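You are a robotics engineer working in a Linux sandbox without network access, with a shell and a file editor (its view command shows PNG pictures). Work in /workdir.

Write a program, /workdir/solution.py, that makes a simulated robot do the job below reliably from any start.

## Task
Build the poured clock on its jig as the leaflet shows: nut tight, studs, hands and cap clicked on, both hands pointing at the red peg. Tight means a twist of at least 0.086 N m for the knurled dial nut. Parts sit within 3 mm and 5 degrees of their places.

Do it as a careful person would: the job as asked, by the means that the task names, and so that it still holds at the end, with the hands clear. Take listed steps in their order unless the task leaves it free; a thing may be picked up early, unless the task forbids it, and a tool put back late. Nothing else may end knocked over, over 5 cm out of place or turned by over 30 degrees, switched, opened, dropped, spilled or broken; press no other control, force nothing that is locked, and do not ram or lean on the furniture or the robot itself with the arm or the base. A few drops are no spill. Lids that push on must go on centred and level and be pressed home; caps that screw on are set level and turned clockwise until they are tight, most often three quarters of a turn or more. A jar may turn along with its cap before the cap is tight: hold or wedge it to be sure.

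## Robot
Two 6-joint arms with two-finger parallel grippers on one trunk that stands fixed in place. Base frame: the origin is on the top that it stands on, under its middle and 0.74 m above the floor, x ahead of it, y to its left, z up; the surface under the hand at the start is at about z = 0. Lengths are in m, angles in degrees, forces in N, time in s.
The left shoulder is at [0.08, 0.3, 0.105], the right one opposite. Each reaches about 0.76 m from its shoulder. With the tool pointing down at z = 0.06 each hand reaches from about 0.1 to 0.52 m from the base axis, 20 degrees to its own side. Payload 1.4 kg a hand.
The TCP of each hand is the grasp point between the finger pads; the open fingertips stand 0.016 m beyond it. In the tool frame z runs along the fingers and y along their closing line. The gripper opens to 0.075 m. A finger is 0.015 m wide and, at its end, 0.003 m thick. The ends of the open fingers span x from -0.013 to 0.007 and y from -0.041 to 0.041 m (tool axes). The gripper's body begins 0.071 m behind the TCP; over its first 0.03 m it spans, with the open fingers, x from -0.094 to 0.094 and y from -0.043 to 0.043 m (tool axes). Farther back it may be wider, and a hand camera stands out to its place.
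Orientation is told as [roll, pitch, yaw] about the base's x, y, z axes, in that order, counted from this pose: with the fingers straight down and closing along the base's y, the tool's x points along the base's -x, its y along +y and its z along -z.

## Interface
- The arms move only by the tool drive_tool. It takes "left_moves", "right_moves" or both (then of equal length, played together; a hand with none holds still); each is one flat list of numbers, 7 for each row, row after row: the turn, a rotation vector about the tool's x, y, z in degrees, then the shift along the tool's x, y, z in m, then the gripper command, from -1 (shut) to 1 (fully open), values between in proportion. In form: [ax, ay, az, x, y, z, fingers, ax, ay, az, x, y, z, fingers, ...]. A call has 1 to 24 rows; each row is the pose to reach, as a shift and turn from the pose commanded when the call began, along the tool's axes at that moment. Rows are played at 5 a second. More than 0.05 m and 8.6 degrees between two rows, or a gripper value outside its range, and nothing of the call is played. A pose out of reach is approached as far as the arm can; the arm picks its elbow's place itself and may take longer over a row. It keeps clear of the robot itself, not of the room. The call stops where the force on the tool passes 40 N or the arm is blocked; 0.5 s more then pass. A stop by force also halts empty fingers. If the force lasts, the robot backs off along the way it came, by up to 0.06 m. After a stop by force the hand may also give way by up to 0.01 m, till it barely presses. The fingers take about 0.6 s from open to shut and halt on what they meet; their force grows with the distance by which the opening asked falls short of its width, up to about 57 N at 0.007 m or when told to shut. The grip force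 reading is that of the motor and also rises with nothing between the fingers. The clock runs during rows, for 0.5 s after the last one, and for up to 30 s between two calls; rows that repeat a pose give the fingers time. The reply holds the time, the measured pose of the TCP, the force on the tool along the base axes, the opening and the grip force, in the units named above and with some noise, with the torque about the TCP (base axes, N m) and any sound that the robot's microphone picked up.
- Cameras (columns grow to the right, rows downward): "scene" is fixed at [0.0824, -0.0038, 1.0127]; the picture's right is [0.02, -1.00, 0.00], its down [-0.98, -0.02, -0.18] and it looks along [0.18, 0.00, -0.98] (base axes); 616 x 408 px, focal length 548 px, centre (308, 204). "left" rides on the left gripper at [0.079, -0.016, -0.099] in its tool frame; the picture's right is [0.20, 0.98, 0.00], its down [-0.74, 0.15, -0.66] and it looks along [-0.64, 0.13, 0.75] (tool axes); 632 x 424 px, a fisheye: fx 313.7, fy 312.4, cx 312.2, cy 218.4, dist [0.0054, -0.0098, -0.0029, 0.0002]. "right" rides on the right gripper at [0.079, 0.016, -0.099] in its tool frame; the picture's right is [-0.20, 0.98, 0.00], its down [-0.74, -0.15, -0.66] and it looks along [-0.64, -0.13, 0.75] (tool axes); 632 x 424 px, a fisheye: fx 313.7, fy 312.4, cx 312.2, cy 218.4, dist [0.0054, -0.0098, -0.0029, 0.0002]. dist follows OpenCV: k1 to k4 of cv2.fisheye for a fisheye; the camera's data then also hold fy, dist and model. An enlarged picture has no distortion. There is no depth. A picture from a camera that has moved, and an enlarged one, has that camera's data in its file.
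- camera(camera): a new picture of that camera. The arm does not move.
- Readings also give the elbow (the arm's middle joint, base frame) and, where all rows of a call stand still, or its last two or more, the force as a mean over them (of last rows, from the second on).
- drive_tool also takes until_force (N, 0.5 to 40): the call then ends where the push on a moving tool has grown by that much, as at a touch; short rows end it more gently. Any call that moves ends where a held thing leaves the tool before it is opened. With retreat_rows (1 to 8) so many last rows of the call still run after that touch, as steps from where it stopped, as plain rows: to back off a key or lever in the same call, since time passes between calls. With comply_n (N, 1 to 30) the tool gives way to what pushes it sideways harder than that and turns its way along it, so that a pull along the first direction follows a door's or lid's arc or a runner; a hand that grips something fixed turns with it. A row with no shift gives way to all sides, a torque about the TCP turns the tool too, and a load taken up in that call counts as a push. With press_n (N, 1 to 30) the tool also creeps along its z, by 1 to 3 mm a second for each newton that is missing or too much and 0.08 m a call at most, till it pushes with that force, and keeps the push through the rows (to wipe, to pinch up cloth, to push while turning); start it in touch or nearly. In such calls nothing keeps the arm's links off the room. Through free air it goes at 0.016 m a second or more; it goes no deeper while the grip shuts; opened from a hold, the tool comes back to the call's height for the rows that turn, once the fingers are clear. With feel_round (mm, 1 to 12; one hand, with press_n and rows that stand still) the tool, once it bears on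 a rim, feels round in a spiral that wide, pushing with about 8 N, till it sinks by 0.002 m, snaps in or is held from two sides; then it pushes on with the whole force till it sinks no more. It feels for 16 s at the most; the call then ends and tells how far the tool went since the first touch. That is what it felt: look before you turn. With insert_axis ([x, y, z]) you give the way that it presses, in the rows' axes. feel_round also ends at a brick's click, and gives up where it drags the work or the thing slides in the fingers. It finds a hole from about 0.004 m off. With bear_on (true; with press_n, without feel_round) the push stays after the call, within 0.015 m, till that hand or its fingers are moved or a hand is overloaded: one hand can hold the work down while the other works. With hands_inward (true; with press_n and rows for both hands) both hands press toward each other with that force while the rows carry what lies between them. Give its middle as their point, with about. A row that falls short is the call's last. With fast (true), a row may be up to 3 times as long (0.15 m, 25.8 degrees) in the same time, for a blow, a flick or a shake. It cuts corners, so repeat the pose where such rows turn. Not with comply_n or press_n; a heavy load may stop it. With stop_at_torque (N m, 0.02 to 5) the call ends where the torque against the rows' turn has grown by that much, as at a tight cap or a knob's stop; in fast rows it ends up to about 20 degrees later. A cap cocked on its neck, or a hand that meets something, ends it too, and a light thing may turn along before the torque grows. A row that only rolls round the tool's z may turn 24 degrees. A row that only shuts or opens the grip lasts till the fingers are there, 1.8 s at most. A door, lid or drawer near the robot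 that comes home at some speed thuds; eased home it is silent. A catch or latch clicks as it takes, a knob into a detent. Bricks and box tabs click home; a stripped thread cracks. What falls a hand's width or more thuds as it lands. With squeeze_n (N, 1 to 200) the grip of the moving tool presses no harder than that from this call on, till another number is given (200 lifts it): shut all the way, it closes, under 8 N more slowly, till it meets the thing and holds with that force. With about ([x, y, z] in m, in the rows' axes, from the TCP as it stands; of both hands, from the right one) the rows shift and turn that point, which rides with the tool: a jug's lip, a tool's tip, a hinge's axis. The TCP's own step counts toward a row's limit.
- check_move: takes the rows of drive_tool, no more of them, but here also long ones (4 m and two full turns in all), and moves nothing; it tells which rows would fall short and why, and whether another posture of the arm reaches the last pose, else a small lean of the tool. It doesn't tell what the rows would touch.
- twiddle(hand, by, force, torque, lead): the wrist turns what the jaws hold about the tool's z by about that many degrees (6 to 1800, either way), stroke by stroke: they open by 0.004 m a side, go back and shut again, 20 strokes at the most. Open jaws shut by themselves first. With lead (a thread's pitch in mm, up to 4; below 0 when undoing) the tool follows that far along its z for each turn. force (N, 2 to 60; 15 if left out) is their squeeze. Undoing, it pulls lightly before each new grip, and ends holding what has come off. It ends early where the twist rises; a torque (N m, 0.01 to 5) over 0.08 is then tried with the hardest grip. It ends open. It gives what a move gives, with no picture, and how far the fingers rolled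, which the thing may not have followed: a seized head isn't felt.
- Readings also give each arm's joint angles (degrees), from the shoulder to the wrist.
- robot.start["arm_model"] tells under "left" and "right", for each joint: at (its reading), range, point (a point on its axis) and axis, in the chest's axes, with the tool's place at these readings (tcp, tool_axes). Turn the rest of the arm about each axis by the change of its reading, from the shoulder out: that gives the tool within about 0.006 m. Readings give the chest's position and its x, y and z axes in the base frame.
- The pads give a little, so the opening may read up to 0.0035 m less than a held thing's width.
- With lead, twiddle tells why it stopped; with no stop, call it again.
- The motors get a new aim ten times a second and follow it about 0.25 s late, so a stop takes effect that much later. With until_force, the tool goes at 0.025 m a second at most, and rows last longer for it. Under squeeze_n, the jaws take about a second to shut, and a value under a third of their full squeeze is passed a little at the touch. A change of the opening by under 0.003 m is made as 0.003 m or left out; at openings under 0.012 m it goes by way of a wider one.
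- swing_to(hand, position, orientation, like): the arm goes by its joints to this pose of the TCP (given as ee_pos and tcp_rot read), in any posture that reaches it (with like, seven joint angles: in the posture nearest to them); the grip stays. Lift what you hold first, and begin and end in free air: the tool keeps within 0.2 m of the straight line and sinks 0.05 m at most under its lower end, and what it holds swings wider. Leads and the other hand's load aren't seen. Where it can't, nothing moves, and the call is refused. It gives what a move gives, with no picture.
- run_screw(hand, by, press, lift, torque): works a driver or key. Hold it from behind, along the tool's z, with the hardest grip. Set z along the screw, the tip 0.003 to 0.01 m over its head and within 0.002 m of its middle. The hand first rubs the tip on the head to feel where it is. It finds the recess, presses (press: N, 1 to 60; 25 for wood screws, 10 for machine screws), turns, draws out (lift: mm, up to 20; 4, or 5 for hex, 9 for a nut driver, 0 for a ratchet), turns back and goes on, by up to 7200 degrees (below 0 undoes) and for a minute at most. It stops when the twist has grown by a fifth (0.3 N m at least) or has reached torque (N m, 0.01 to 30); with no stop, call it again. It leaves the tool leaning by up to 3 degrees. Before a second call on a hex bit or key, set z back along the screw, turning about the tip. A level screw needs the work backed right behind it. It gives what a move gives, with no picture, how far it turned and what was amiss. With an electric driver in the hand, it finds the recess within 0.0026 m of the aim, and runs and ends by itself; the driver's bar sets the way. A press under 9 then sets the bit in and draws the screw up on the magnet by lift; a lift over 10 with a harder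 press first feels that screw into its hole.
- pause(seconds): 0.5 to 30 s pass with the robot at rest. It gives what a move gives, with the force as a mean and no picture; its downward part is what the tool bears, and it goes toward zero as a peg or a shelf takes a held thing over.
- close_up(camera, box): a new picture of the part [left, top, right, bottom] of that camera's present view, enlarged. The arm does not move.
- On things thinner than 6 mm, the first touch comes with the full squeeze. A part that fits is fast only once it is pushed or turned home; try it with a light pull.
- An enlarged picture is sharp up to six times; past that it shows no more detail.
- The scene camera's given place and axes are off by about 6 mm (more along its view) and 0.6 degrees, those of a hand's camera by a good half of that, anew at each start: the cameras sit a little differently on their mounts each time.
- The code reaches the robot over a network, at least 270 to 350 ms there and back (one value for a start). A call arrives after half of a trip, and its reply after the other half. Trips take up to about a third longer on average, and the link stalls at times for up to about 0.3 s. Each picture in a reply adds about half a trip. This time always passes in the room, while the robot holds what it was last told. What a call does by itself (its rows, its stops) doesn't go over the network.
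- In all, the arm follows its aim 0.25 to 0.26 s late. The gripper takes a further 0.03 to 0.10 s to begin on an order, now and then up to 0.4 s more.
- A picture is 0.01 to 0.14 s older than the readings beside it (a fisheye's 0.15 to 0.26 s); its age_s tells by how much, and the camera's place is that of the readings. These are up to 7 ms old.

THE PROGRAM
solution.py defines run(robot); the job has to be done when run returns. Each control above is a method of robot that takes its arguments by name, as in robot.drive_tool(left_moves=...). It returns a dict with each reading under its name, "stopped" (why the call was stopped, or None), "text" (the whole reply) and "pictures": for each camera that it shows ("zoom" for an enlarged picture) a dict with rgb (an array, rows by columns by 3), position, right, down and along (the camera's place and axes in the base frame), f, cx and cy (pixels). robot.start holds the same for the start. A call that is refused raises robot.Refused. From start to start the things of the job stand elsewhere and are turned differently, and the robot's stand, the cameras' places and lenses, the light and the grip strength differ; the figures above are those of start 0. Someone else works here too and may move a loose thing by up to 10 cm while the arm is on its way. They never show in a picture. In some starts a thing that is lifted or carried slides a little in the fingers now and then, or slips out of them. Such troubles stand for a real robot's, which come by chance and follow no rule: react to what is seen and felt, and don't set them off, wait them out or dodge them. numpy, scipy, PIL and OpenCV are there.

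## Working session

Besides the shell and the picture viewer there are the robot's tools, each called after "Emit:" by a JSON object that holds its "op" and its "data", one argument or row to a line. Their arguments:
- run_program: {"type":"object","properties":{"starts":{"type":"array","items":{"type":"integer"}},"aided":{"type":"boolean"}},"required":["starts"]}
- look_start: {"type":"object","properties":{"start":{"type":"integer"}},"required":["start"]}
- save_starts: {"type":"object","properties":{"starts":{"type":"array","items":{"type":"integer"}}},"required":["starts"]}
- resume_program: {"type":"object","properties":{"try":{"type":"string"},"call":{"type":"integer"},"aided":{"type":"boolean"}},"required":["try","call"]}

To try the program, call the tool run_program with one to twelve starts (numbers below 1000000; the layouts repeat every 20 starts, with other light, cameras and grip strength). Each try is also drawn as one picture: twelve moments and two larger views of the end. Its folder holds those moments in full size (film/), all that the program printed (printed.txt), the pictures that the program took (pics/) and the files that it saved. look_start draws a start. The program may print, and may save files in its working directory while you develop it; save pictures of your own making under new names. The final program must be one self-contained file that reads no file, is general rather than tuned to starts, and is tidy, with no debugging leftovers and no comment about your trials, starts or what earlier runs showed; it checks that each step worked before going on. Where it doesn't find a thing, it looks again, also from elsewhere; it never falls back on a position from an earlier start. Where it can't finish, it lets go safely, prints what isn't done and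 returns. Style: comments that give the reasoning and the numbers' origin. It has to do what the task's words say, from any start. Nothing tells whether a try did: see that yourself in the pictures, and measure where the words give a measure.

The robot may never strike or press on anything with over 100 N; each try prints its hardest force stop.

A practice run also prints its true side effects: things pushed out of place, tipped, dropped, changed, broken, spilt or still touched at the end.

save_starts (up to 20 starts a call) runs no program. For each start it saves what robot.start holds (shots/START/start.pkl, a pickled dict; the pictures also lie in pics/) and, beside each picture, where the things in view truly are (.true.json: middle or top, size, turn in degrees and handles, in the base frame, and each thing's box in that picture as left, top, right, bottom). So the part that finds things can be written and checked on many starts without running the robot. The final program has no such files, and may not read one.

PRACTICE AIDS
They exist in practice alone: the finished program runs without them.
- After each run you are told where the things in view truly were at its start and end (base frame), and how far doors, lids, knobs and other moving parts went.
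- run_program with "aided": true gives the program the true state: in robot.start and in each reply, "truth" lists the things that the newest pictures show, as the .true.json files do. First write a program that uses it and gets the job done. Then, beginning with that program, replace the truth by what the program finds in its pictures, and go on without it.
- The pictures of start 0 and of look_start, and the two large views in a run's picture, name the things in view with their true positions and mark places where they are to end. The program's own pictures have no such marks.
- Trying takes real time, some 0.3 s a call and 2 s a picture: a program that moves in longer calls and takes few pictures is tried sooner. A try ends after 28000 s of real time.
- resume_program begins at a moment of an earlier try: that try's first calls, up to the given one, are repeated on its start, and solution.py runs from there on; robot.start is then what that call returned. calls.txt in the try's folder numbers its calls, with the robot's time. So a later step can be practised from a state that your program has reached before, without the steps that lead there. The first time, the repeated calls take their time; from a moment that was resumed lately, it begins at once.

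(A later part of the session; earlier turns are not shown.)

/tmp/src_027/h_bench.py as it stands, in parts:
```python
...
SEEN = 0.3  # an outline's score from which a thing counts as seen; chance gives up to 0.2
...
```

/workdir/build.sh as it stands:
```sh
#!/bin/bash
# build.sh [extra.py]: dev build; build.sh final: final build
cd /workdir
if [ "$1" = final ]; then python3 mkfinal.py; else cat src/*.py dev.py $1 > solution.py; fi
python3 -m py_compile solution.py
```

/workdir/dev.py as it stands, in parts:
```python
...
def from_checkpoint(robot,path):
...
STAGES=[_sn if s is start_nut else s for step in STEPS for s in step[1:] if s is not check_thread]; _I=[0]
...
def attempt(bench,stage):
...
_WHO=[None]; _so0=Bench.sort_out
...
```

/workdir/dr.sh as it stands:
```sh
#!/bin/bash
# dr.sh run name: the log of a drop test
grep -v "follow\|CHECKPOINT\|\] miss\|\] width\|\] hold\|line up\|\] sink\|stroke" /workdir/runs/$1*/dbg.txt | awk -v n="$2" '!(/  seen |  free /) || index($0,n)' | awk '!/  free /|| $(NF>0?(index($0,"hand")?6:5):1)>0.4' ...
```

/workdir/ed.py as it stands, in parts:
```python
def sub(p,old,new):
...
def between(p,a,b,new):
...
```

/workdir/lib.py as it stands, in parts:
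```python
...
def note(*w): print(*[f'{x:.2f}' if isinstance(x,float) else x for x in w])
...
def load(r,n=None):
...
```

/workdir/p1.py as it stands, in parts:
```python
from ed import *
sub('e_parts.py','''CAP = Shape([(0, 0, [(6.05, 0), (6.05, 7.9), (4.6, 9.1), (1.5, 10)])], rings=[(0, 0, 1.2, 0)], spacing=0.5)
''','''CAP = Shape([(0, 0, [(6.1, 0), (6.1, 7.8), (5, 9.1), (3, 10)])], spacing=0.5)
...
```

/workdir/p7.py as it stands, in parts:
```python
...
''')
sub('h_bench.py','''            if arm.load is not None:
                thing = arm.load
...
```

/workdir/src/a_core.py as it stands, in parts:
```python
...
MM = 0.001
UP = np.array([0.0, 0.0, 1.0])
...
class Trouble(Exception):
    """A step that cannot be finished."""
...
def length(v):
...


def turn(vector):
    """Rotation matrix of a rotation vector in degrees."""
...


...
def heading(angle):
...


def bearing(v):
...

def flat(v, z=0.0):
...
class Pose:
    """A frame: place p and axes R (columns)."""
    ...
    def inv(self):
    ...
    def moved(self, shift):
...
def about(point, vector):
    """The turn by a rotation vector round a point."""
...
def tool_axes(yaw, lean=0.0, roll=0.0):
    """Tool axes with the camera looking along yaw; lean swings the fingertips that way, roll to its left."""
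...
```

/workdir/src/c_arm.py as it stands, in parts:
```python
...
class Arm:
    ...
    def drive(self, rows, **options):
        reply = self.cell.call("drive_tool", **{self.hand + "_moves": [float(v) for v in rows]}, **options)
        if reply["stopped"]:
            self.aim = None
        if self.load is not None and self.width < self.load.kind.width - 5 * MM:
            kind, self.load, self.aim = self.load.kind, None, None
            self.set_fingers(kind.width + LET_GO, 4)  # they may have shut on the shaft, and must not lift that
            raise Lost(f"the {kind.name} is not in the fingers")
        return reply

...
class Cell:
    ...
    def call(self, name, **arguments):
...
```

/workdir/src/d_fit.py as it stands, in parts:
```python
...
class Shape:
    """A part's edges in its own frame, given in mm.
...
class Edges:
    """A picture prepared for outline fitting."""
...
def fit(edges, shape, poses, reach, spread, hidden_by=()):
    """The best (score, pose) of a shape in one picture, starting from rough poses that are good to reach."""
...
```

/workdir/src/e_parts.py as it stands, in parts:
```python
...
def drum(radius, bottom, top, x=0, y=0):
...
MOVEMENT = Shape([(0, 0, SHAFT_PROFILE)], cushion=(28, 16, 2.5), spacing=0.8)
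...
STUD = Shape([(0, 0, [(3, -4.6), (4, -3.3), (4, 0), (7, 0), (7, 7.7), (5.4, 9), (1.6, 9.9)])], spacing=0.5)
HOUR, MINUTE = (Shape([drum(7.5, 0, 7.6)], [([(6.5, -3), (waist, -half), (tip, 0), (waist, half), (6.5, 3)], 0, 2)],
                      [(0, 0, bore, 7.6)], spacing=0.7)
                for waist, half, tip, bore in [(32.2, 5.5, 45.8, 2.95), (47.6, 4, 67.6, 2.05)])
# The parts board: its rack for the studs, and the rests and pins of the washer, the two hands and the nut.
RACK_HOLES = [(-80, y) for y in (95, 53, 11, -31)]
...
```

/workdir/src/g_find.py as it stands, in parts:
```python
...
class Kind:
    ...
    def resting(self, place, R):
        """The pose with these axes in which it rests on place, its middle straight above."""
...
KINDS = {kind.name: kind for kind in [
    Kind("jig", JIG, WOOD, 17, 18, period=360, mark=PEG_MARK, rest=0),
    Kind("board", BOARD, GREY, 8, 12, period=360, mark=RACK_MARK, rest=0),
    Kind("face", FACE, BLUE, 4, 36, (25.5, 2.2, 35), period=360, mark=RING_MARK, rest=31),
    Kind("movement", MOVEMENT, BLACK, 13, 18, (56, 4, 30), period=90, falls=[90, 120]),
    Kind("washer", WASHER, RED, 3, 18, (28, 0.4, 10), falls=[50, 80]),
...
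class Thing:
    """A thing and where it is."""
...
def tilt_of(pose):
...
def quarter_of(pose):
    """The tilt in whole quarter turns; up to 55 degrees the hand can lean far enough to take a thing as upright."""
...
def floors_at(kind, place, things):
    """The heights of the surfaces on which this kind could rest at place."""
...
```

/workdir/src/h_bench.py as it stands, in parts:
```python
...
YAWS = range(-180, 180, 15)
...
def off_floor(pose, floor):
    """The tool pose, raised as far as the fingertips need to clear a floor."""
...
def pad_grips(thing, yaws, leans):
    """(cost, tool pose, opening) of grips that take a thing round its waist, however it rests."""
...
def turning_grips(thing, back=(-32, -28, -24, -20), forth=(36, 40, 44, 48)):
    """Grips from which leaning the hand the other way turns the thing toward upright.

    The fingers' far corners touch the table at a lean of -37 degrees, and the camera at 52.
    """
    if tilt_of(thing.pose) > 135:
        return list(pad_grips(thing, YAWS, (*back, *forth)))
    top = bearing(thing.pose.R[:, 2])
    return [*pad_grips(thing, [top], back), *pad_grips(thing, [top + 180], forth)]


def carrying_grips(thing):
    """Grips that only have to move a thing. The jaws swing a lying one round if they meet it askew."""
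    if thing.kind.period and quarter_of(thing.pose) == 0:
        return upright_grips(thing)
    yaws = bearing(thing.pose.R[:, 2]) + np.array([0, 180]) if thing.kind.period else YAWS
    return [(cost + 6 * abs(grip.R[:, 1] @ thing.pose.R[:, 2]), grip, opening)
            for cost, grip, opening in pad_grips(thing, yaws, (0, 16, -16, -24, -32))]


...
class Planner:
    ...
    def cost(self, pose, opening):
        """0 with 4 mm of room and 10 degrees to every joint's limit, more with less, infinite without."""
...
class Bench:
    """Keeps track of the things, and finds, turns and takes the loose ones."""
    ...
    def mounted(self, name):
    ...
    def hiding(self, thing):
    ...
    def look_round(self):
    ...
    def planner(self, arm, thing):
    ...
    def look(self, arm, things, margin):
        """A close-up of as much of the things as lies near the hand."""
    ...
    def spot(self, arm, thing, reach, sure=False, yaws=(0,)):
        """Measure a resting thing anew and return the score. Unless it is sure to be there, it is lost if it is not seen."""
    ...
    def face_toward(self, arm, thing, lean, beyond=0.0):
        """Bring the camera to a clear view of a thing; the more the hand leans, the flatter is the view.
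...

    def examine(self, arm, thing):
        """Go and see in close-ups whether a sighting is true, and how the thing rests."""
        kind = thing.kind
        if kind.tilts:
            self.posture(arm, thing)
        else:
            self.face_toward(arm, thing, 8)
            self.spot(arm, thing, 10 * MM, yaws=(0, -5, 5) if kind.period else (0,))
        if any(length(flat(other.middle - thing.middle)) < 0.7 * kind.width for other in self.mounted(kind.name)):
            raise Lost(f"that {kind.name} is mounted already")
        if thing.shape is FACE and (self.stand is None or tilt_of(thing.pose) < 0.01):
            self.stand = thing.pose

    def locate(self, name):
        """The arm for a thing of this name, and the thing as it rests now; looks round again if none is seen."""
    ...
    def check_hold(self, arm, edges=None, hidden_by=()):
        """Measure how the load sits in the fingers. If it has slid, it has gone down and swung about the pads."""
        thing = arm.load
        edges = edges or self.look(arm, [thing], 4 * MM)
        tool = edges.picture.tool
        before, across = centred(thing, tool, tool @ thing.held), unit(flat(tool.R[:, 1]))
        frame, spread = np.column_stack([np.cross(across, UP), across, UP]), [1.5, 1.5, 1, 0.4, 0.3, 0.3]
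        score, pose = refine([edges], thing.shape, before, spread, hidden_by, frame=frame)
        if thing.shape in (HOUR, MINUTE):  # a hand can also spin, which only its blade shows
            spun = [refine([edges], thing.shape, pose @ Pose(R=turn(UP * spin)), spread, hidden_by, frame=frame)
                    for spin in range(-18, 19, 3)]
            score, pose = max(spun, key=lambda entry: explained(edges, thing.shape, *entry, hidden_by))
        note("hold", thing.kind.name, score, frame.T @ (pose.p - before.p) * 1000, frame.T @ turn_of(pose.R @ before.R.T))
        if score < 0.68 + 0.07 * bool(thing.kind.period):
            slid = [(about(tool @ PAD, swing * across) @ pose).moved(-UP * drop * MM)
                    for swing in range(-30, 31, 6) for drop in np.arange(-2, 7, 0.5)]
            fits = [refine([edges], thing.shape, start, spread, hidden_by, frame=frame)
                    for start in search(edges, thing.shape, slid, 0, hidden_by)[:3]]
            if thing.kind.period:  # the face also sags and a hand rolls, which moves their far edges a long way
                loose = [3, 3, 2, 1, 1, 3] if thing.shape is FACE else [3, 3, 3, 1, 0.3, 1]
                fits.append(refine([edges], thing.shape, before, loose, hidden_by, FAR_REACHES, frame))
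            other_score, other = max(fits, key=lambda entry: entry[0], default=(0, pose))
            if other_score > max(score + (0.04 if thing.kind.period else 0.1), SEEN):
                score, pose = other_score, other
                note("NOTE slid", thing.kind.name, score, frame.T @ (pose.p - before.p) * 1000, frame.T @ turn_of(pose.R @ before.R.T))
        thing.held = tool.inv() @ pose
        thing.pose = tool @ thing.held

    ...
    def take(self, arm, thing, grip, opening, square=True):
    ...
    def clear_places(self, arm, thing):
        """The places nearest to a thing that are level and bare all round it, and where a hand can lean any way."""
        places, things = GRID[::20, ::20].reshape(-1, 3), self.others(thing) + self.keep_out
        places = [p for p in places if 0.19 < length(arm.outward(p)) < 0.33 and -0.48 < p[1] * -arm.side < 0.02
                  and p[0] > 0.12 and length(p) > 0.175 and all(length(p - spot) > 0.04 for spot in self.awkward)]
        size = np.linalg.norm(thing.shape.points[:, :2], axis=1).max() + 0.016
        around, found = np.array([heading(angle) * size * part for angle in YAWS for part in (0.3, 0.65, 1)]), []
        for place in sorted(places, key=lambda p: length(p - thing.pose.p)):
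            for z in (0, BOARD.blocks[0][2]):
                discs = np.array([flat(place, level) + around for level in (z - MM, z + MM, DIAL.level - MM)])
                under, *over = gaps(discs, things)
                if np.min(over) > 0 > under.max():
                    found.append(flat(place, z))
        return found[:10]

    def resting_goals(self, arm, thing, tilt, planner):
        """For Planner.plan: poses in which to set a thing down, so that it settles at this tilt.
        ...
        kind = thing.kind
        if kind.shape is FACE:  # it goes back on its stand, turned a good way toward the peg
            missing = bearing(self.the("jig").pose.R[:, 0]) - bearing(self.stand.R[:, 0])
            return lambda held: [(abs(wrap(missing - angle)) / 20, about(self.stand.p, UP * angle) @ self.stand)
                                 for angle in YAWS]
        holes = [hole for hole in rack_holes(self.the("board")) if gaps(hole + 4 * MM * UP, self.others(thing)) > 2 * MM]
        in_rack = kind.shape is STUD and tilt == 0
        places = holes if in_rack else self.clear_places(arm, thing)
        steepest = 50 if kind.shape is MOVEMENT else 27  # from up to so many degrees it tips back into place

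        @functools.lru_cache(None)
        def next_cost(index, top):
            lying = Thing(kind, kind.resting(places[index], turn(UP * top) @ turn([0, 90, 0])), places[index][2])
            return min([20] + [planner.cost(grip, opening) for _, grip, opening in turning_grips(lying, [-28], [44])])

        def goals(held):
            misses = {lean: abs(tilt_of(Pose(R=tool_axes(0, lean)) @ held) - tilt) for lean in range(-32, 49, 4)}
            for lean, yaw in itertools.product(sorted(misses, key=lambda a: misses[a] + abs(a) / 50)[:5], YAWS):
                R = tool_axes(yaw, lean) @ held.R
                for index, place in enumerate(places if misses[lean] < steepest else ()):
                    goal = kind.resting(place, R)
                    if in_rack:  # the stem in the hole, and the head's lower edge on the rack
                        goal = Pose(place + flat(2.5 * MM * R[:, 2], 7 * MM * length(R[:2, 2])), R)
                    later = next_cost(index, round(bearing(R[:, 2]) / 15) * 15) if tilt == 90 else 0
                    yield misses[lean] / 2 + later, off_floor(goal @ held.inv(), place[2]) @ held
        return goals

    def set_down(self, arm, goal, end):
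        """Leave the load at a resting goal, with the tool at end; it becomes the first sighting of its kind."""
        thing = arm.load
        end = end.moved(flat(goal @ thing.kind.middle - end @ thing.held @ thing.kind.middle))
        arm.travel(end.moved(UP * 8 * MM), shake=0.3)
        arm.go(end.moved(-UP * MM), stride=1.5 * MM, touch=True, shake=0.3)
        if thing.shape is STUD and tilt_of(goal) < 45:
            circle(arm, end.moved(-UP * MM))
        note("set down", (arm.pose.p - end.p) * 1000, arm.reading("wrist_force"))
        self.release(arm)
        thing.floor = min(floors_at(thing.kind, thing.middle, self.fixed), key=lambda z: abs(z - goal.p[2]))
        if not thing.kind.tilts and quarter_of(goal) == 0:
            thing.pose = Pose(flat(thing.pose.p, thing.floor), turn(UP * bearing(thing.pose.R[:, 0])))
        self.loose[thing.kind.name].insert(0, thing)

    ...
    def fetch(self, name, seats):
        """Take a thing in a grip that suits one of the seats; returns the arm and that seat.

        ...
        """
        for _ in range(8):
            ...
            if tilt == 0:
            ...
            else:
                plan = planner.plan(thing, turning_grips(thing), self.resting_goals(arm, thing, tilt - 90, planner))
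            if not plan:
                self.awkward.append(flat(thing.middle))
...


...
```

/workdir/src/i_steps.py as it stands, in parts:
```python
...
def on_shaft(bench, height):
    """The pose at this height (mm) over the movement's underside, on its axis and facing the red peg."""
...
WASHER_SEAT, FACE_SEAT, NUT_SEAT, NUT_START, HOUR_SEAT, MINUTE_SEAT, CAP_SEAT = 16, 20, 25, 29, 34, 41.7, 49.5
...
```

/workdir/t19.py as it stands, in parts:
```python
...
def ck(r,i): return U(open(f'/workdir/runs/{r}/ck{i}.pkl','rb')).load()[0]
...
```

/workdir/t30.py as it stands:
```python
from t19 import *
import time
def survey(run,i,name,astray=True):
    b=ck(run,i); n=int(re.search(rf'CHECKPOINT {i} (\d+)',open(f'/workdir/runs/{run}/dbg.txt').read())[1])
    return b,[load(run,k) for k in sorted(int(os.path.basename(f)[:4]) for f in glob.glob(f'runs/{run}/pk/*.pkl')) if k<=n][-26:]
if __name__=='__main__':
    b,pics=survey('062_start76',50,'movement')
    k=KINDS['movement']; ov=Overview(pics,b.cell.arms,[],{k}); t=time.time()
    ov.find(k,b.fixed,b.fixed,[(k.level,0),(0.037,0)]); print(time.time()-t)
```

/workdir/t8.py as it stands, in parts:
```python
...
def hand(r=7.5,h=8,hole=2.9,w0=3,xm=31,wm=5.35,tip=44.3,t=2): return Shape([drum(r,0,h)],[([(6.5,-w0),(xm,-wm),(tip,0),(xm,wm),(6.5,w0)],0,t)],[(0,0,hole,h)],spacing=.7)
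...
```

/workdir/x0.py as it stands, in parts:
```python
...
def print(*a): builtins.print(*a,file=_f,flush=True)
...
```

```bash
cd /workdir && cat > /tmp/e.py <<'EOF'
from ed import *
sub('e_parts.py','''HOUR, MINUTE = (Shape([drum(7.5, 0, 7.6)], [([(6.5, -3), (waist, -half), (tip, 0), (waist, half), (6.5, 3)], 0, 2)],
                      [(0, 0, bore, 7.6)], spacing=0.7)
                for waist, half, tip, bore in [(32.2, 5.5, 45.8, 2.95), (47.6, 4, 67.6, 2.05)])
''','''HOUR, MINUTE = POINTERS = [
    Shape([drum(7.5, 0, 7.6)], [([(6.5, -3), (waist, -half), (tip, 0), (waist, half), (6.5, 3)], 0, 2)],
          [(0, 0, bore, 7.6)], spacing=0.7)
    for waist, half, tip, bore in [(32.2, 5.5, 45.8, 2.95), (47.6, 4, 67.6, 2.05)]]
''')
sub('h_bench.py','thing.shape in (HOUR, MINUTE):','thing.shape in POINTERS:')
sub('h_bench.py','''    """Grips from which leaning the hand the other way turns the thing toward upright.

    The fingers' far corners touch the table at a lean of -37 degrees, and the camera at 52.
    """
''','''    """Grips from which leaning the hand the other way turns the thing toward upright.

    The fingers' far corners touch the table at a lean of -37 degrees, and the camera at 52.
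    """
    if thing.shape in POINTERS:  # its blade has to swing down and under the hub
        return list(pad_grips(thing, [bearing(thing.pose.R[:, 0])], forth))
''')
sub('h_bench.py','''    yaws = bearing(thing.pose.R[:, 2]) + np.array([0, 180]) if thing.kind.period else YAWS
''','''    along = thing.pose.R[:, 0 if thing.shape in POINTERS else 2]
    yaws = bearing(along) + np.array([0, 180]) if thing.kind.period else YAWS
''')
sub('h_bench.py','''    def examine(self, arm, thing):''','''    def way_up(self, arm, hand):
        """A clock hand that has fallen may hang on the shaft with its blade down, or lie on its back."""
        edges, blade, place = self.look(arm, [hand], 10 * MM), bearing(hand.pose.R[:, 0]), flat(hand.pose.p, hand.floor)
        guesses = [about(hand.middle, droop * hand.pose.R[:, 1]) @ hand.pose for droop in (0, 15)]
        guesses += [hand.kind.resting(place, turn(UP * blade) @ turn([roll, 0, 0]) @ turn([0, pitch, 0]))
                    for roll, pitch in ((0, 0), (180, -8))]  # on its back, the blade's tip is down on the floor
        fits = [fit(edges, hand.shape, [about(pose.p, UP * yaw) @ pose for yaw in (0, -5, 5)], 10 * MM,
                    [3, 3, 3, 3, 3, 1], self.hiding(hand)) for pose in guesses]
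        note("way up", *[f"{score:.2f}/{tilt_of(pose):.0f}" for score, pose in fits])
        score, pose = max(fits, key=lambda entry: entry[0])
        if score > SEEN:
            hand.pose = pose

    def examine(self, arm, thing):''')
sub('h_bench.py','''            self.face_toward(arm, thing, 8)
            self.spot(''','''            self.face_toward(arm, thing, 8)
            if thing.shape in POINTERS and kind in self.astray:
                self.way_up(arm, thing)
            self.spot(''')
sub('h_bench.py','''        size = np.linalg.norm(thing.shape.points[:, :2], axis=1).max() + 0.016
''','''        size = min(np.linalg.norm(thing.shape.points[:, :2], axis=1).max(), 0.04) + 0.016  # a blade may overhang
''')
between('h_bench.py','        steepest = 50 if','        return goals\n','''        # From up to so many degrees a thing tips back into place. A clock hand does so from its blade's tip, which
        # holds the fingers high enough to lean far back.
        steepest = 76 if kind.shape in POINTERS else 50 if kind.shape is MOVEMENT else 27
        leans = range(-60 if kind.shape in POINTERS else -32, 49, 4)

        @functools.lru_cache(None)
        def next_cost(index, top):
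            lying = Thing(kind, kind.resting(places[index], turn(UP * top) @ turn([0, tilt, 0])), places[index][2])
            return min([20] + [planner.cost(grip, opening) for _, grip, opening in turning_grips(lying, [-28], [44])])

        def goals(held):
            misses = {lean: abs(tilt_of(Pose(R=tool_axes(0, lean)) @ held) - tilt) for lean in leans}
            for lean, yaw in itertools.product(sorted(misses, key=lambda a: misses[a] + abs(a) / 50)[:5], YAWS):
                R = tool_axes(yaw, lean) @ held.R
                top = round(bearing(-R[:, 0] if kind.shape in POINTERS else R[:, 2]) / 15) * 15
                for index, place in enumerate(places if misses[lean] < steepest else ()):
                    goal = kind.resting(place, R)
                    if in_rack:  # the stem in the hole, and the head's lower edge on the rack
                        goal = Pose(place + flat(2.5 * MM * R[:, 2], 7 * MM * length(R[:2, 2])), R)
                    later = next_cost(index, top) if tilt == (180 if kind.shape in POINTERS else 90) else 0
                    yield misses[lean] / 2 + later, off_floor(goal @ held.inv(), place[2]) @ held
''')
sub('h_bench.py','''        thing.floor = min(floors_at(thing.kind, thing.middle, self.fixed), key=lambda z: abs(z - goal.p[2]))
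        if not thing.kind.tilts and quarter_of(goal) == 0:
            thing.pose = Pose(flat(thing.pose.p, thing.floor), turn(UP * bearing(thing.pose.R[:, 0])))
''','''        foot = min(thing.shape.points, key=lambda point: point @ goal.R[2])
        thing.floor = min(floors_at(thing.kind, thing.middle, self.fixed), key=lambda z: abs(z - (goal @ foot)[2]))
        if not thing.kind.tilts and tilt_of(goal) < 80:  # it tips onto its underside, about its lowest point
            R = turn(UP * bearing(np.cross(thing.pose.R[:, 1], UP)))
            thing.pose = Pose(flat(thing.pose @ foot - R @ foot, thing.floor), R)
''')
sub('h_bench.py','''                plan = planner.plan(thing, turning_grips(thing), self.resting_goals(arm, thing, tilt - 90, planner))
''','''                goal_tilt = 0 if thing.shape in POINTERS else tilt - 90
                plan = planner.plan(thing, turning_grips(thing), self.resting_goals(arm, thing, goal_tilt, planner))
''')
EOF
PYTHONPATH=. python3 /tmp/e.py; grep -n "return goals" -B2 -A2 src/h_bench.py; cat ed.py | head -20; sed -n 1,12p t19.py
cat > t54.py <<'EOF'
from t30 import *
import lib
r='073_start70'; L=open(f'runs/{r}/dbg.txt').read()
class A: pass
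def run(b,t,n):
    b.look=lambda *a: Edges(load(r,n)); b.way_up(None,t); print(n,(t.pose.p*1000).round(1),round(bearing(t.pose.R[:,0])))
b=ck(r,2389); run(b,Thing(KINDS['minute hand'],Pose(np.array([269.5,-6.9,43])*MM,turn(UP*-71)),0.043),1395)
for i,p,tl in ((1885,[-0.9,-0.3,7.2],4),(1975,[1,1.4,4.1],3),(2065,[-1.2,-0.9,7.5],4)):
    b=ck(r,i); seat=on_shaft(b,HOUR_SEAT); n=[int(m) for m in re.findall(r'\[(\d+)\] spot hour',L) if int(m)>i-1000][0]
    t=Thing(KINDS['hour hand'],seat.moved(np.array(p)*MM)@Pose(R=turn([0,tl,0])),seat.p[2]+0.002); run(b,t,n)
EOF
python3 t54.py 2>&1 | tail
```

```text
509-                    later = next_cost(index, top) if tilt == (180 if kind.shape in POINTERS else 90) else 0
510-                    yield misses[lean] / 2 + later, off_floor(goal @ held.inv(), place[2]) @ held
511:        return goals
512-
513-    def set_down(self, arm, goal, end):
def sub(p,old,new):
    p='/workdir/src/'+p if '/' not in p and p[1]=='_' else p
    s=open(p).read(); assert s.count(old)==1,(p,old[:60],s.count(old)); open(p,'w').write(s.replace(old,new))
def between(p,a,b,new):
    p='/workdir/src/'+p if '/' not in p and p[1]=='_' else p
    s=open(p).read(); assert s.count(a)==1,(p,a,s.count(a)); i=s.index(a); j=len(s) if b is None else s.index(b,i+1); open(p,'w').write(s[:i]+new+s[j:])
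from lib import *
import lib,sys,re,io
np.set_printoptions(precision=2,suppress=True)
class U(pickle.Unpickler):
    def find_class(s,m,n): return getattr(lib,n) if hasattr(lib,n) and 'numpy' not in m else super().find_class(m,n)
    def persistent_load(s,p): return getattr(lib,p[1]) if p[0]=='g' else KINDS[p[1]] if p[0]=='k' else None
def ck(r,i): return U(open(f'/workdir/runs/{r}/ck{i}.pkl','rb')).load()[0]
if __name__=='__main__':
  for r in sys.argv[1:]:
    b=ck(r,0)
    for h in HANDS:
        arm=b.cell.arms[h]; rows=[]
way up 0.60/2 0.64/10 0.60/2 0.83/172
1395 [267.7  -6.6  51.9] -69
way up 0.40/4 0.87/22 0.31/2 0.47/170
891 [288.6   2.1  60.4] -81
way up 0.32/3 0.64/18 0.27/0 0.38/174
981 [291.1   4.7  56.4] -86
way up 0.39/5 0.84/22 0.30/0 0.44/171
1071 [288.3   2.1  60.6] -82
```

```bash
cd /workdir && cat > x.py <<'EOF'
def onto_back(b,name):
    arm,t=b.locate(name); pl=b.planner(arm,t); places=b.clear_places(arm,t); note('places',len(places))
    grips=list(pad_grips(t,[bearing(t.pose.R[:,0])],(48,44)))
    def goals(held):
        for lean,yaw,p in itertools.product((-60,-56,-52),YAWS,places): yield (lean+60)/2, t.kind.resting(p,tool_axes(yaw,lean)@held.R)
    plan=pl.plan(t,grips,goals); b.take(arm,t,*plan[:2]); b.set_down(arm,*plan[2:]); _WHO[0]=name; b.look_round()
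_rs=Bench.look_round; _K=[0]
def _lr(self):
    _K[0]+=1
    if _K[0]>5: raise Trouble('too many surveys')
    _rs(self)
Bench.look_round=_lr
def run(robot):
    b=from_checkpoint(robot,'/workdir/runs/045_start70/ck14.pkl'); _I[0]=14
    b.__dict__.setdefault('stand',None); b.__dict__.setdefault('astray',set()); b.cell.roofs=b.mounted('face')
    try:
        onto_back(b,'hour hand')
        for s in STAGES[14:16]: attempt(b,s)
        onto_back(b,'minute hand')
        for s in STAGES[16:18]: attempt(b,s)
    except Trouble as t: note('TROUBLE',t)
EOF
./build.sh x.py
```

```text
(no output)
```

Emit:
{"op": "resume_program", "data": {
  "try": "045_start70",
  "call": 587,
  "aided": true
}}

```text
start 70: the program ran to its end; ended at 2004 s after 182 calls; force stops 0; side effects: none; picture: runs/076_start70/film.png
truly, at the start (base frame, m): clock jig middle [0.289, 0.0, 0.023], turned -171.0 degrees; clock movement middle [0.342, -0.167, 0.036], turned -76.0 degrees; rubber washer middle [0.306, -0.264, 0.018], turned -94.0 degrees; poured clock face middle [0.314, 0.256, 0.034], turned -107.0 degrees; knurled dial nut middle [0.26, -0.346, 0.013], turned -130.0 degrees; hour stud middle [0.253, -0.165, 0.02], turned -94.0 degrees; hour stud middle [0.175, -0.192, 0.007], turned 97.0 degrees; hour stud middle [0.247, -0.249, 0.02], turned -94.0 degrees; hour stud middle [0.244, -0.291, 0.02], turned -94.0 degrees; short hour hand middle [0.391, -0.27, 0.02], turned -94.0 degrees; long minute hand middle [0.373, -0.324, 0.02], turned -94.0 degrees; centre cap middle [0.333, -0.392, 0.014], turned 82.0 degrees; clock face board middle [0.314, 0.256, 0.016], turned -107.0 degrees; clock parts board middle [0.326, -0.265, 0.011], turned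 -94.0 degrees; purple t-shirt middle [0.568, 0.397, 0.035], its own corners (two of the hem, then the upper outer ends) [[0.649, 0.392, 0.002], [0.573, 0.374, 0.001], [0.552, 0.495, 0.001], [0.629, 0.324, 0.003]], the middle of its top edge [0.476, 0.45, 0.002], 17% lying open; pair of blue shorts middle [0.583, -0.434, 0.034], its own corners (two of the hem, then the upper outer ends) [[0.629, -0.444, 0.001], [0.62, -0.315, 0.001], [0.516, -0.316, 0.006], [0.49, -0.464, 0.002]], the middle of its top edge [0.563, -0.358, 0.001], 18% lying open
truly, at the end (base frame, m): clock jig middle [0.289, 0.0, 0.023], turned -171.0 degrees; clock movement middle [0.289, 0.001, 0.045], turned -81.0 degrees; poured clock face middle [0.29, 0.001, 0.04], turned -170.0 degrees; knurled dial nut middle [0.289, 0.001, 0.047], turned -81.0 degrees; hour stud middle [0.279, 0.06, 0.046], turned -63.0 degrees; hour stud middle [0.23, -0.009, 0.046], turned 144.0 degrees; hour stud middle [0.349, 0.011, 0.046], turned -95.0 degrees; hour stud middle [0.3, -0.058, 0.046], turned -94.0 degrees; short hour hand middle [0.292, -0.018, 0.056], turned -170.0 degrees; long minute hand middle [0.218, -0.451, 0.002], turned 100.0 degrees; centre cap middle [0.333, -0.392, 0.014], turned 82.0 degrees; clock face board middle [0.314, 0.256, 0.016], turned -107.0 degrees; clock parts board middle [0.326, -0.265, 0.011], turned -94.0 degrees; pair of blue shorts middle [0.583, -0.434, 0.034], its own corners (two of the hem, then the upper outer ends) [[0.629, -0.444, 0.001], [0.62, -0.315, 0.001], [0.516, -0.316, 0.006], [0.49, -0.464, 0.002]], the middle of its top edge [0.563, -0.358, 0.001], 18% lying open; purple t-shirt middle [0.568, 0.397, 0.035], its own corners (two of the hem, then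 the upper outer ends) [[0.649, 0.392, 0.002], [0.573, 0.374, 0.001], [0.552, 0.495, 0.001], [0.629, 0.324, 0.003]], the middle of its top edge [0.476, 0.45, 0.002], 17% lying open
```

```bash
cd /workdir && W=130 ./dr.sh 076 XX | grep -v "  free\|LOST dropped\|\] dial\|TRUTH hour stud" | awk '!/\] spot/ || $5<0.6' | head -60
```

```text
[591] places 9
[606] plan hour hand 5.17 (363,-268,33 y-4 l44) 27.00 (178,-467,53 y-150 l-52)
[619] set down [ 0.4  0.8 -0.2] [0.4 2.9 1.2]
[702] TRUTH short hour hand [0.169, -0.456, 0.004] -77.00 tilt 0
[702] ===== hour_hand 14
[705] at seat hour hand 0.22 [-1.3 -0.4 14.7] 1.15
[709] way up 0.94/0 0.60/14 0.94/0 0.60/168
[712] plan hour hand 2.71 (152,-459,20 y-122 l16) 27.00 (291,-1,72 y144 l16)
[732] blade off by -0.19
[737] pressed 7.25 [ 0.1 -0.1 12.6] [-0.  -0.7 -0.8] 1
[745] hand off by -0.25 0
[749] places 9
[757] plan minute hand 1.19 (334,-321,33 y-4 l44) 27.00 (237,-467,70 y-150 l-60)
[769] TROUBLE the minute hand is not in the fingers
```

```bash
cd /workdir && awk '($1>=615 && $1<=622) || $1>=764' runs/076*/calls.log | grep drive | sed 's/drive_tool//; s/last=\[[^]]*\]//; s/wall=[^ ]*//; s/T=\[[^]]*\]//' | cut -c1-190; grep "hold\|width" runs/076*/dbg.txt | cut -c1-100
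```

```text
616  {} r rows=24  -> p=[ 240.  -401.7  141.5] z=[  6.8  18.1 -53.9] F=[0.5 2.2 0.5]  w=13.7 gf=42.2 t=1594.2  stopped=None 
617  {} r rows=24  -> p=[ 177.3 -465.3   60.8] z=[ 39.4  22.6 -35. ] F=[ 0.2 -0.8 -0.5]  w=13.7 gf=41.6 t=1599.8  stopped=None 
618  {} r rows=5  -> p=[ 177.3 -466.1   60.3] z=[ 39.3  22.4 -35.2] F=[0.1 0.8 0.2]  w=13.7 gf=41.9 t=1601.7  stopped=None 
619  {} r rows=15  -> p=[ 178.  -466.2   52.4] z=[ 39.3  22.5 -35.1] F=[0.4 2.9 1.2]  w=13.7 gf=41.5 t=1605.6  stopped=None 
620  {} r rows=1  -> p=[ 178.  -466.2   52.5] z=[ 39.3  22.5 -35.1] F=[0.4 0.6 0.1]  w=13.7 gf=41.9 t=1606.6  stopped=None 
621  {} r rows=4  -> p=[ 177.9 -466.2   52.5] z=[ 39.3  22.5 -35.1] F=[0.1 0.4 0.6]  w=22.9 gf=0.1 t=1608.5  stopped=None 
622  {} r rows=4  -> p=[ 178.1 -465.6   73. ] z=[ 39.3  22.5 -35.1] F=[-0.7  0.1 -1.8]  w=22.9 gf=0.0 t=1610.1  stopped=None 
765  {} r rows=4  -> p=[ 332.4 -320.6   47.5] z=[ 39.8  -3.1 -41.1] F=[ 0.2  0.1 -2.4]  w=13.7 gf=42.4 t=1991.9  stopped=None 
767  {} r rows=24  -> p=[ 268.7 -419.1  161.2] z=[ 11.   20.3 -52.4] F=[ 1.3 -2.8  1.4]  w=13.7 gf=42.2 t=1998.3  stopped=None 
768  {} r rows=24  -> p=[ 236.6 -465.2   78.4] z=[ 42.9  24.9 -28.7] F=[-0.1  0.7  1.2]  w=0.0 gf=13.8 t=2001.7  stopped=stopped in row 14 (right hand): the held thing left the tool; the com
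769  {} r rows=4  -> p=[ 236.7 -465.1   78.5] z=[ 42.8  25.1 -28.6] F=[-0.3 -1.2  0.5]  w=22.9 gf=0.0 t=2003.5  stopped=None 
[612] width 13.70
[615] hold hour hand 0.88 [-0.2  0.1 -0. ] [ 0.1  0.2 -0.3]
[719] width 13.70
[722] hold hour hand 0.88 [0.2 0.  0.3] [ 0.1 -0.2 -0.1]
[726] hold hour hand 0.88 [ 0.3 -0.1 -0.3] [-0.4  0.3 -0.3]
[729] hold hour hand 0.83 [ 0.1 -0.  -0. ] [ 0.  -0.4 -0.1]
[732] hold hour hand 0.79 [ 0.1 -0.  -0. ] [-0.  -0.1 -0. ]
[763] width 13.70
[766] hold minute hand 0.90 [ 0.1  0.1 -0.1] [ 0.1  0.1 -0.2]
```

```bash
cd /workdir && cat > x.py <<'EOF'
def tell(b,name,tag):
    for x in b.cell.call('camera',camera='scene').get('truth') or []:
        if name in x['name']: note('TRUTH',tag,x['centre'],x['yaw'],'tilt',x['tilt'])
_rel=Bench.release
def _r(self,arm):
    t=arm.load; name=t.kind.name
    if 'hand' in name: note('believed',(arm.pose@t.held).p*1000,tilt_of(arm.pose@t.held)); tell(self,name,'before')
    _rel(self,arm)
    if 'hand' in name: tell(self,name,'after')
Bench.release=_r
_rs=Bench.look_round; _K=[0]
def _lr(self):
    _K[0]+=1
    if _K[0]>3: raise Trouble('too many surveys')
    _rs(self)
Bench.look_round=_lr
def run(robot):
    b=from_checkpoint(robot,'/workdir/runs/076_start70/ck14.pkl'); _I[0]=16; _N[0]=769
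    for a in b.cell.arms.values(): a.aim=None
    s=on_shaft(b,HOUR_SEAT); b.fixed.append(Thing(KINDS['hour hand'],s,s.p[2])); b.astray={KINDS['minute hand']}; _WHO[0]='minute'
    try:
        b.look_round()
        for s in STAGES[16:18]: attempt(b,s)
    except Trouble as t: note('TROUBLE',t)
EOF
./build.sh x.py
```

```text
(no output)
```

Emit:
{"op": "resume_program", "data": {
  "try": "076_start70",
  "call": 769,
  "aided": true
}}

```text
start 70: the program ran to its end; ended at 2359 s after 133 calls; force stops 0; side effects: none; picture: runs/077_start70/film.png
truly, at the start (base frame, m): clock jig middle [0.289, 0.0, 0.023], turned -171.0 degrees; clock movement middle [0.342, -0.167, 0.036], turned -76.0 degrees; rubber washer middle [0.306, -0.264, 0.018], turned -94.0 degrees; poured clock face middle [0.314, 0.256, 0.034], turned -107.0 degrees; knurled dial nut middle [0.26, -0.346, 0.013], turned -130.0 degrees; hour stud middle [0.253, -0.165, 0.02], turned -94.0 degrees; hour stud middle [0.175, -0.192, 0.007], turned 97.0 degrees; hour stud middle [0.247, -0.249, 0.02], turned -94.0 degrees; hour stud middle [0.244, -0.291, 0.02], turned -94.0 degrees; short hour hand middle [0.391, -0.27, 0.02], turned -94.0 degrees; long minute hand middle [0.373, -0.324, 0.02], turned -94.0 degrees; centre cap middle [0.333, -0.392, 0.014], turned 82.0 degrees; clock face board middle [0.314, 0.256, 0.016], turned -107.0 degrees; clock parts board middle [0.326, -0.265, 0.011], turned -94.0 degrees; purple t-shirt middle [0.568, 0.397, 0.035], its own corners (two of the hem, then the upper outer ends) [[0.649, 0.392, 0.002], [0.573, 0.374, 0.001], [0.552, 0.495, 0.001], [0.629, 0.324, 0.003]], the middle of its top edge [0.476, 0.45, 0.002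], 17% lying open; pair of blue shorts middle [0.583, -0.434, 0.034], its own corners (two of the hem, then the upper outer ends) [[0.629, -0.444, 0.001], [0.62, -0.315, 0.001], [0.516, -0.316, 0.006], [0.49, -0.464, 0.002]], the middle of its top edge [0.563, -0.358, 0.001], 18% lying open
truly, at the end (base frame, m): clock jig middle [0.289, 0.0, 0.023], turned -171.0 degrees; clock movement middle [0.289, 0.001, 0.045], turned -81.0 degrees; poured clock face middle [0.29, 0.001, 0.04], turned -170.0 degrees; knurled dial nut middle [0.289, 0.001, 0.047], turned -81.0 degrees; hour stud middle [0.28, 0.06, 0.046], turned -63.0 degrees; hour stud middle [0.231, -0.009, 0.046], turned 144.0 degrees; hour stud middle [0.349, 0.011, 0.046], turned -95.0 degrees; hour stud middle [0.3, -0.058, 0.046], turned -94.0 degrees; short hour hand middle [0.3, -0.015, 0.056], turned -146.0 degrees; long minute hand middle [0.294, -0.029, 0.064], turned -171.0 degrees; centre cap middle [0.333, -0.392, 0.014], turned 82.0 degrees; clock face board middle [0.314, 0.256, 0.016], turned -107.0 degrees; clock parts board middle [0.326, -0.265, 0.011], turned -94.0 degrees; clock leaflet middle [0.573, 0.038, 0.133], turned -88.0 degrees; purple t-shirt middle [0.568, 0.397, 0.035], its own corners (two of the hem, then the upper outer ends) [[0.649, 0.392, 0.002], [0.573, 0.374, 0.001], [0.552, 0.495, 0.001], [0.629, 0.324, 0.003]], the middle of its top edge [0.476, 0.45, 0.002], 17% lying open
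```

```bash
cd /workdir && W=130 ./dr.sh 077 XX | grep -v "  free\|LOST dropped\|\] dial\|TRUTH hour stud" | awk '!/\] spot/ || $5<0.6' | head -60
```

```text
[849] TRUTH long minute hand [0.241, -0.456, 0.004] -56.00 tilt 0
[849] ===== minute_hand 16
[852] at seat minute hand 0.43 [-1.2  0.9  0.1] 2.82
[856] way up 0.94/0 0.51/16 0.94/0 0.68/173
[861] plan minute hand 2.62 (219,-471,20 y-146 l16) 27.00 (290,-2,79 y99 l16)
[883] blade off by -0.20
[893] pressed 13.50 [ 0.  -1.9 22.3] [-0.3 -1.9 -2.1] 1
[893] believed [287.3   0.2  57.6] 1.11
[894] TRUTH before [0.294, -0.029, 0.064] -171.00 tilt 1
[898] TRUTH after [0.294, -0.029, 0.064] -171.00 tilt 0
[902] hand off by -0.66 0
```

```bash
cd /workdir && python3 - <<'EOF'
import pickle,glob
last=None
for f in sorted(glob.glob('runs/077_start70/pk/*.pkl')):
    t=pickle.load(open(f,'rb'))['truth'] or []
    for x in t:
        if 'hour hand' in x['name'] and (x['yaw'])!=last: last=x['yaw']; print(f[-8:-4],x['centre'],x['yaw'],x['tilt'])
EOF
awk -F'[][]' '$2>=866 && $2<=893' runs/077*/dbg.txt | cut -c1-110
```

```text
0772 [0.299, -0.014, 0.057] -147.0 23
0878 [0.3, -0.015, 0.059] -144.0 13
0880 [0.3, -0.015, 0.056] -145.0 5
0883 [0.3, -0.015, 0.057] -147.0 1
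0899 [0.3, -0.015, 0.056] -146.0 0
[867] miss [-0.4  0.5 -0.4]
[868] width 14.10
[869] spot minute hand 0.94 [ 215.5 -473.5    0.3] 1.98 [-0.3  0.5  0.5]
[871] hold minute hand 0.94 [ 0.4 -0.1  0. ] [ 0.  -0.4  0.2]
[875] hold minute hand 0.82 [-0.1  0.2  0.1] [0.6 0.1 0.1]
[875] line up 0.43 [288.2   0.8  59.7] [ -0.6   0.7 -17.1] [ 0.2 -1.  -0.3]
[877] sink 9.50 [-1.6 -0.5 -0.6] [1.2 1.5 0.5]
[878] hold minute hand 0.89 [-0.2  0.1  0.1] [ 0.2  0.2 -0.1]
[878] line up 0.45 [287.9   1.2  59.7] [ 1.3  0.9 -9.1] [ 0.4 -0.5  0.1]
[880] hold minute hand 0.87 [-0.1  0.1  0.1] [-0.   0.1 -0. ]
[880] line up 0.56 [287.4   1.9  59.7] [ 1.   0.6 -8.9] [ 0.3  0.1 -0.1]
[882] sink 1.00 [ 0.1 -0.9  0.7] [-2.5 -2.4 -0.3]
[883] hold minute hand 0.87 [-0.   0.1  0. ] [-0.4  0.1 -0. ]
[883] blade off by -0.20
[893] pressed 13.50 [ 0.  -1.9 22.3] [-0.3 -1.9 -2.1] 1
[893] believed [287.3   0.2  57.6] 1.11
```

```bash
cd /workdir && cat > x.py <<'EOF'
def tell(b,name,tag):
    for x in b.cell.call('camera',camera='scene').get('truth') or []:
        if name in x['name']: note('TRUTH',tag,x['centre'],x['yaw'],'tilt',x['tilt']); return x['tilt']
_rel=Bench.release
def _r(self,arm):
    t=arm.load; name=t.kind.name
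    if 'hand' in name: note('believed',(arm.pose@t.held).p*1000,tilt_of(arm.pose@t.held)); tell(self,name,'before')
    _rel(self,arm)
Bench.release=_r
def onto_back(b,name):
  for _ in range(3):
    arm,t=b.locate(name); pl=b.planner(arm,t); places=b.clear_places(arm,t)
    grips=list(pad_grips(t,[bearing(t.pose.R[:,0])],(48,)))+[(c+9,g,o) for c,g,o in pad_grips(t,[bearing(t.pose.R[:,0])],(44,))]
    def goals(held):
        for lean,yaw,p in itertools.product((-72,-68,-64,-60),YAWS,places): yield (lean+72)/2, t.kind.resting(p+UP*0.022*(name=='hour hand'),tool_axes(yaw,lean)@held.R)
    plan=pl.plan(t,grips,goals)
    try: b.take(arm,t,*plan[:2]); b.set_down(arm,*plan[2:])
    except Lost as e: note('LOST',e)
    _rs(b)
    if (tell(b,name,'landed') or 180)>100: return
_rs=Bench.look_round; _K=[0]
def _lr(self):
    _K[0]+=1
    if _K[0]>3: raise Trouble('too many surveys')
    _rs(self)
Bench.look_round=_lr
def run(robot):
    b=from_checkpoint(robot,'/workdir/runs/045_start70/ck14.pkl'); _I[0]=14
    b.__dict__.setdefault('stand',None); b.__dict__.setdefault('astray',set()); b.cell.roofs=b.mounted('face')
    try:
        onto_back(b,'hour hand')
        for s in STAGES[14:16]: attempt(b,s)
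        onto_back(b,'minute hand')
        for s in STAGES[16:18]: attempt(b,s)
    except Trouble as t: note('TROUBLE',t)
EOF
./build.sh x.py
```

```text
(no output)
```

Emit:
{"op": "resume_program", "data": {
  "try": "045_start70",
  "call": 587,
  "aided": true
}}

```text
start 70: the program ran to its end; ended at 2857 s after 515 calls; force stops 0; side effects: none; picture: runs/078_start70/film.png
truly, at the start (base frame, m): clock jig middle [0.289, 0.0, 0.023], turned -171.0 degrees; clock movement middle [0.342, -0.167, 0.036], turned -76.0 degrees; rubber washer middle [0.306, -0.264, 0.018], turned -94.0 degrees; poured clock face middle [0.314, 0.256, 0.034], turned -107.0 degrees; knurled dial nut middle [0.26, -0.346, 0.013], turned -130.0 degrees; hour stud middle [0.253, -0.165, 0.02], turned -94.0 degrees; hour stud middle [0.175, -0.192, 0.007], turned 97.0 degrees; hour stud middle [0.247, -0.249, 0.02], turned -94.0 degrees; hour stud middle [0.244, -0.291, 0.02], turned -94.0 degrees; short hour hand middle [0.391, -0.27, 0.02], turned -94.0 degrees; long minute hand middle [0.373, -0.324, 0.02], turned -94.0 degrees; centre cap middle [0.333, -0.392, 0.014], turned 82.0 degrees; clock face board middle [0.314, 0.256, 0.016], turned -107.0 degrees; clock parts board middle [0.326, -0.265, 0.011], turned -94.0 degrees; purple t-shirt middle [0.568, 0.397, 0.035], its own corners (two of the hem, then the upper outer ends) [[0.649, 0.392, 0.002], [0.573, 0.374, 0.001], [0.552, 0.495, 0.001], [0.629, 0.324, 0.003]], the middle of its top edge [0.476, 0.45, 0.002], 17% lying open; pair of blue shorts middle [0.583, -0.434, 0.034], its own corners (two of the hem, then the upper outer ends) [[0.629, -0.444, 0.001], [0.62, -0.315, 0.001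], [0.516, -0.316, 0.006], [0.49, -0.464, 0.002]], the middle of its top edge [0.563, -0.358, 0.001], 18% lying open
truly, at the end (base frame, m): clock jig middle [0.289, 0.0, 0.023], turned -171.0 degrees; clock movement middle [0.289, 0.0, 0.045], turned -81.0 degrees; poured clock face middle [0.29, 0.0, 0.04], turned -170.0 degrees; knurled dial nut middle [0.289, 0.0, 0.047], turned -81.0 degrees; hour stud middle [0.28, 0.059, 0.046], turned -63.0 degrees; hour stud middle [0.231, -0.011, 0.046], turned 144.0 degrees; hour stud middle [0.349, 0.01, 0.046], turned -95.0 degrees; hour stud middle [0.3, -0.059, 0.046], turned -94.0 degrees; short hour hand middle [0.293, -0.019, 0.056], turned -171.0 degrees; long minute hand middle [0.295, -0.03, 0.064], turned -170.0 degrees; centre cap middle [0.333, -0.392, 0.014], turned 82.0 degrees; clock face board middle [0.314, 0.256, 0.016], turned -107.0 degrees; clock parts board middle [0.326, -0.265, 0.011], turned -94.0 degrees; clock leaflet middle [0.573, 0.038, 0.133], turned -88.0 degrees; purple t-shirt middle [0.568, 0.397, 0.035], its own corners (two of the hem, then the upper outer ends) [[0.649, 0.392, 0.002], [0.573, 0.374, 0.001], [0.552, 0.495, 0.001], [0.629, 0.324, 0.003]], the middle of its top edge [0.476, 0.45, 0.002], 17% lying open
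```

```bash
cd /workdir && W=130 ./dr.sh 078 XX | grep -v "  free\|LOST dropped\|\] dial\|TRUTH hour stud" | awk '!/\] spot/ || $5<0.6' | head -70
```

```text
[599] plan hour hand 5.30 (362,-267,32 y-4 l48) 27.00 (237,-468,68 y-150 l-64)
[608] NOTE slid hour hand 0.90 [-0.7  0.1  0.1] [0.1 0.4 0. ]
[612] set down [-0.1  0.1 -0.4] [-0.5 -0.5 -0.5]
[612] believed [ 253.  -458.2   65.4] 112.68
[613] TRUTH before [0.257, -0.454, 0.046] 120.00 tilt 113
[696] TRUTH landed [0.237, -0.461, 0.002] 127.00 tilt 171
[696] ===== hour_hand 14
[699] at seat hour hand 0.21 [-1.2 -0.  14. ] 0.98
[703] way up 0.64/8 0.67/9 0.64/8 0.88/171
[712] plan hour hand 41.40 (216,-478,17 y38 l44) 27.00 (241,-469,51 y-135 l-56)
[726] set down [-0.2 -0.9  0.1] [0.9 2.2 0.9]
[726] believed [ 247.2 -463.4   43.8] 71.00
[727] TRUTH before [0.254, -0.454, 0.027] -47.00 tilt 72
[734] way up 0.94/0 0.57/13 0.94/0 0.61/172
[739] plan hour hand 2.50 (230,-478,20 y-134 l16) 27.00 (290,-2,72 y99 l16)
[765]   circled feel_round 1.00 [ 0.2 -1.7  0.7] [-0.1 -0.3  1.5]
[766] blade off by 0.16
[772] pressed 8.50 [-0.7 -3.5 14.7] [-0.6 -1.8 -1.1] 1
[772] believed [287.2  -1.   50.9] 0.37
[773] TRUTH before [0.293, -0.019, 0.056] -171.00 tilt 1
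[781] hand off by -0.38 0
[793] plan minute hand 6.20 (334,-320,32 y-4 l48) 27.00 (237,-468,66 y-150 l-64)
[807] set down [ 0.9  0.3 -0.1] [-0.2 -0.3  1.3]
[807] believed [ 253.9 -458.    63.9] 112.44
[808] TRUTH before [0.261, -0.452, 0.034] 120.00 tilt 113
[891] TRUTH landed [0.263, -0.451, 0.002] 120.00 tilt 174
[891] ===== minute_hand 16
[894] at seat minute hand 0.35 [ 1.7 -0.1  6.9] 1.59
[898] way up 0.72/4 0.56/16 0.72/4 0.90/174
[920] plan minute hand 35.30 (229,-470,16 y30 l48) 27.00 (238,-467,69 y-150 l-60)
[930] NOTE slid minute hand 0.90 [-0.7 -0.  -2.7] [ 1.3  3.2 -0.3]
[934] set down [0.4 0.2 0.1] [-0.6 -2.2 -1.1]
[934] believed [ 247.5 -461.7   62.5] 63.53
[935] TRUTH before [0.261, -0.452, 0.036] -59.00 tilt 66
[942] way up 0.58/1 0.47/14 0.58/1 0.59/173
[961] plan minute hand 35.91 (217,-478,17 y32 l48) 27.00 (210,-466,69 y-150 l-60)
[965] spot minute hand 0.41 [ 222.4 -475.4    9.4] 173.69 [-2.6 -2.1 -1.5]
[969] LOST the fingers have missed the minute hand
[1051] at seat minute hand 0.34 [-0.5 -0.9  6.5] 0.54
[1055] way up 0.94/0 0.54/14 0.94/0 0.71/171
[1060] plan minute hand 2.53 (241,-463,20 y-133 l16) 27.00 (289,-2,79 y100 l16)
[1077]   circled nudge [-0.6  0.2  2.3] [ 1.4 -1.   9.1]
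[1080]   circled feel_round 9.50 [ 0.2 -0.5 -0.2] [-1.2 -0.3  1.2]
[1086]   circled feel_round 1.00 [-0.6 -1.   0.4] [-0.4 -2.   2. ]
[1087] blade off by 0.10
[1094] pressed 9.75 [ 0.  -1.9 16.4] [-1.4 -1.5 -1.3] 1
[1094] believed [287.1  -1.2  58.4] 0.33
[1095] TRUTH before [0.294, -0.03, 0.064] -170.00 tilt 1
[1102] hand off by 0.11 0
```

```bash
cd /workdir && cat > /tmp/e.py <<'EOF'
from ed import *
between('h_bench.py','    def way_up(','    def examine(','''    def way_up(self, arm, hand):
        """A clock hand that has fallen may have skidded, hang on the shaft with its blade down, or lie on its back."""
        edges, blade, place = self.look(arm, [hand], 18 * MM), bearing(hand.pose.R[:, 0]), flat(hand.pose.p, hand.floor)
        guesses = [about(hand.middle, droop * hand.pose.R[:, 1]) @ hand.pose for droop in (0, 15)]
        guesses += [hand.kind.resting(place, turn(UP * blade) @ turn([roll, 0, 0]) @ turn([0, pitch, 0]))
                    for roll, pitch in ((0, 0), (180, -8))]  # on its back, the blade's tip is down on the floor
        fits = [fit(edges, hand.shape, [about(pose.p, UP * yaw) @ pose for yaw in range(-10, 11, 5)], 18 * MM,
                    [3, 3, 3, 3, 3, 1], self.hiding(hand)) for pose in guesses]
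        note("way up", *[f"{score:.2f}/{tilt_of(pose):.0f}" for score, pose in fits])
        score, pose = max(fits, key=lambda entry: entry[0])
        if score > SEEN:
            hand.pose = pose

''')
EOF
PYTHONPATH=. python3 /tmp/e.py; python3 t54.py 2>&1 | tail -8
cat > t55.py <<'EOF'
from t30 import *
import lib
r='078_start70'; b=ck(r,16)
d=pickle.load(open(f'runs/{r}/pk/0942.pkl','rb')); print([(x['centre'],x['yaw'],x['tilt']) for x in d['truth'] if 'minute' in x['name']])
tip=np.array([247.5,-461.7,0])*MM+heading(31)*0.0676*np.cos(np.radians(63.5)); p=tip-heading(31)*0.0676; print(p*1000)
t=Thing(KINDS['minute hand'],Pose(p,turn(UP*31)),0.0); b.look=lambda *a: Edges(load(r,942)); t0=time.time(); b.way_up(None,t); print(t.pose.p*1000,bearing(t.pose.R[:,0]),time.time()-t0)
EOF
python3 t55.py 2>&1 | tail -4
```

```text
way up 0.64/0 0.72/8 0.64/0 0.79/174
1395 [267.3  -7.2  52.8] -71
way up 0.62/7 0.87/22 0.47/1 0.45/171
891 [288.6   2.1  60.4] -81
way up 0.21/5 0.62/18 0.19/0 0.44/173
981 [291.1   4.7  56.4] -86
way up 0.57/6 0.84/22 0.48/0 0.44/170
1071 [288.3   2.1  60.6] -82
[([0.253, -0.461, 0.004], -53.0, 0)]
[ 215.41 -480.98    0.  ]
way up 0.87/1 0.74/13 0.87/1 0.67/173
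[ 230.11 -478.4     0.34] 38.784212197506235 2.239046573638916
```

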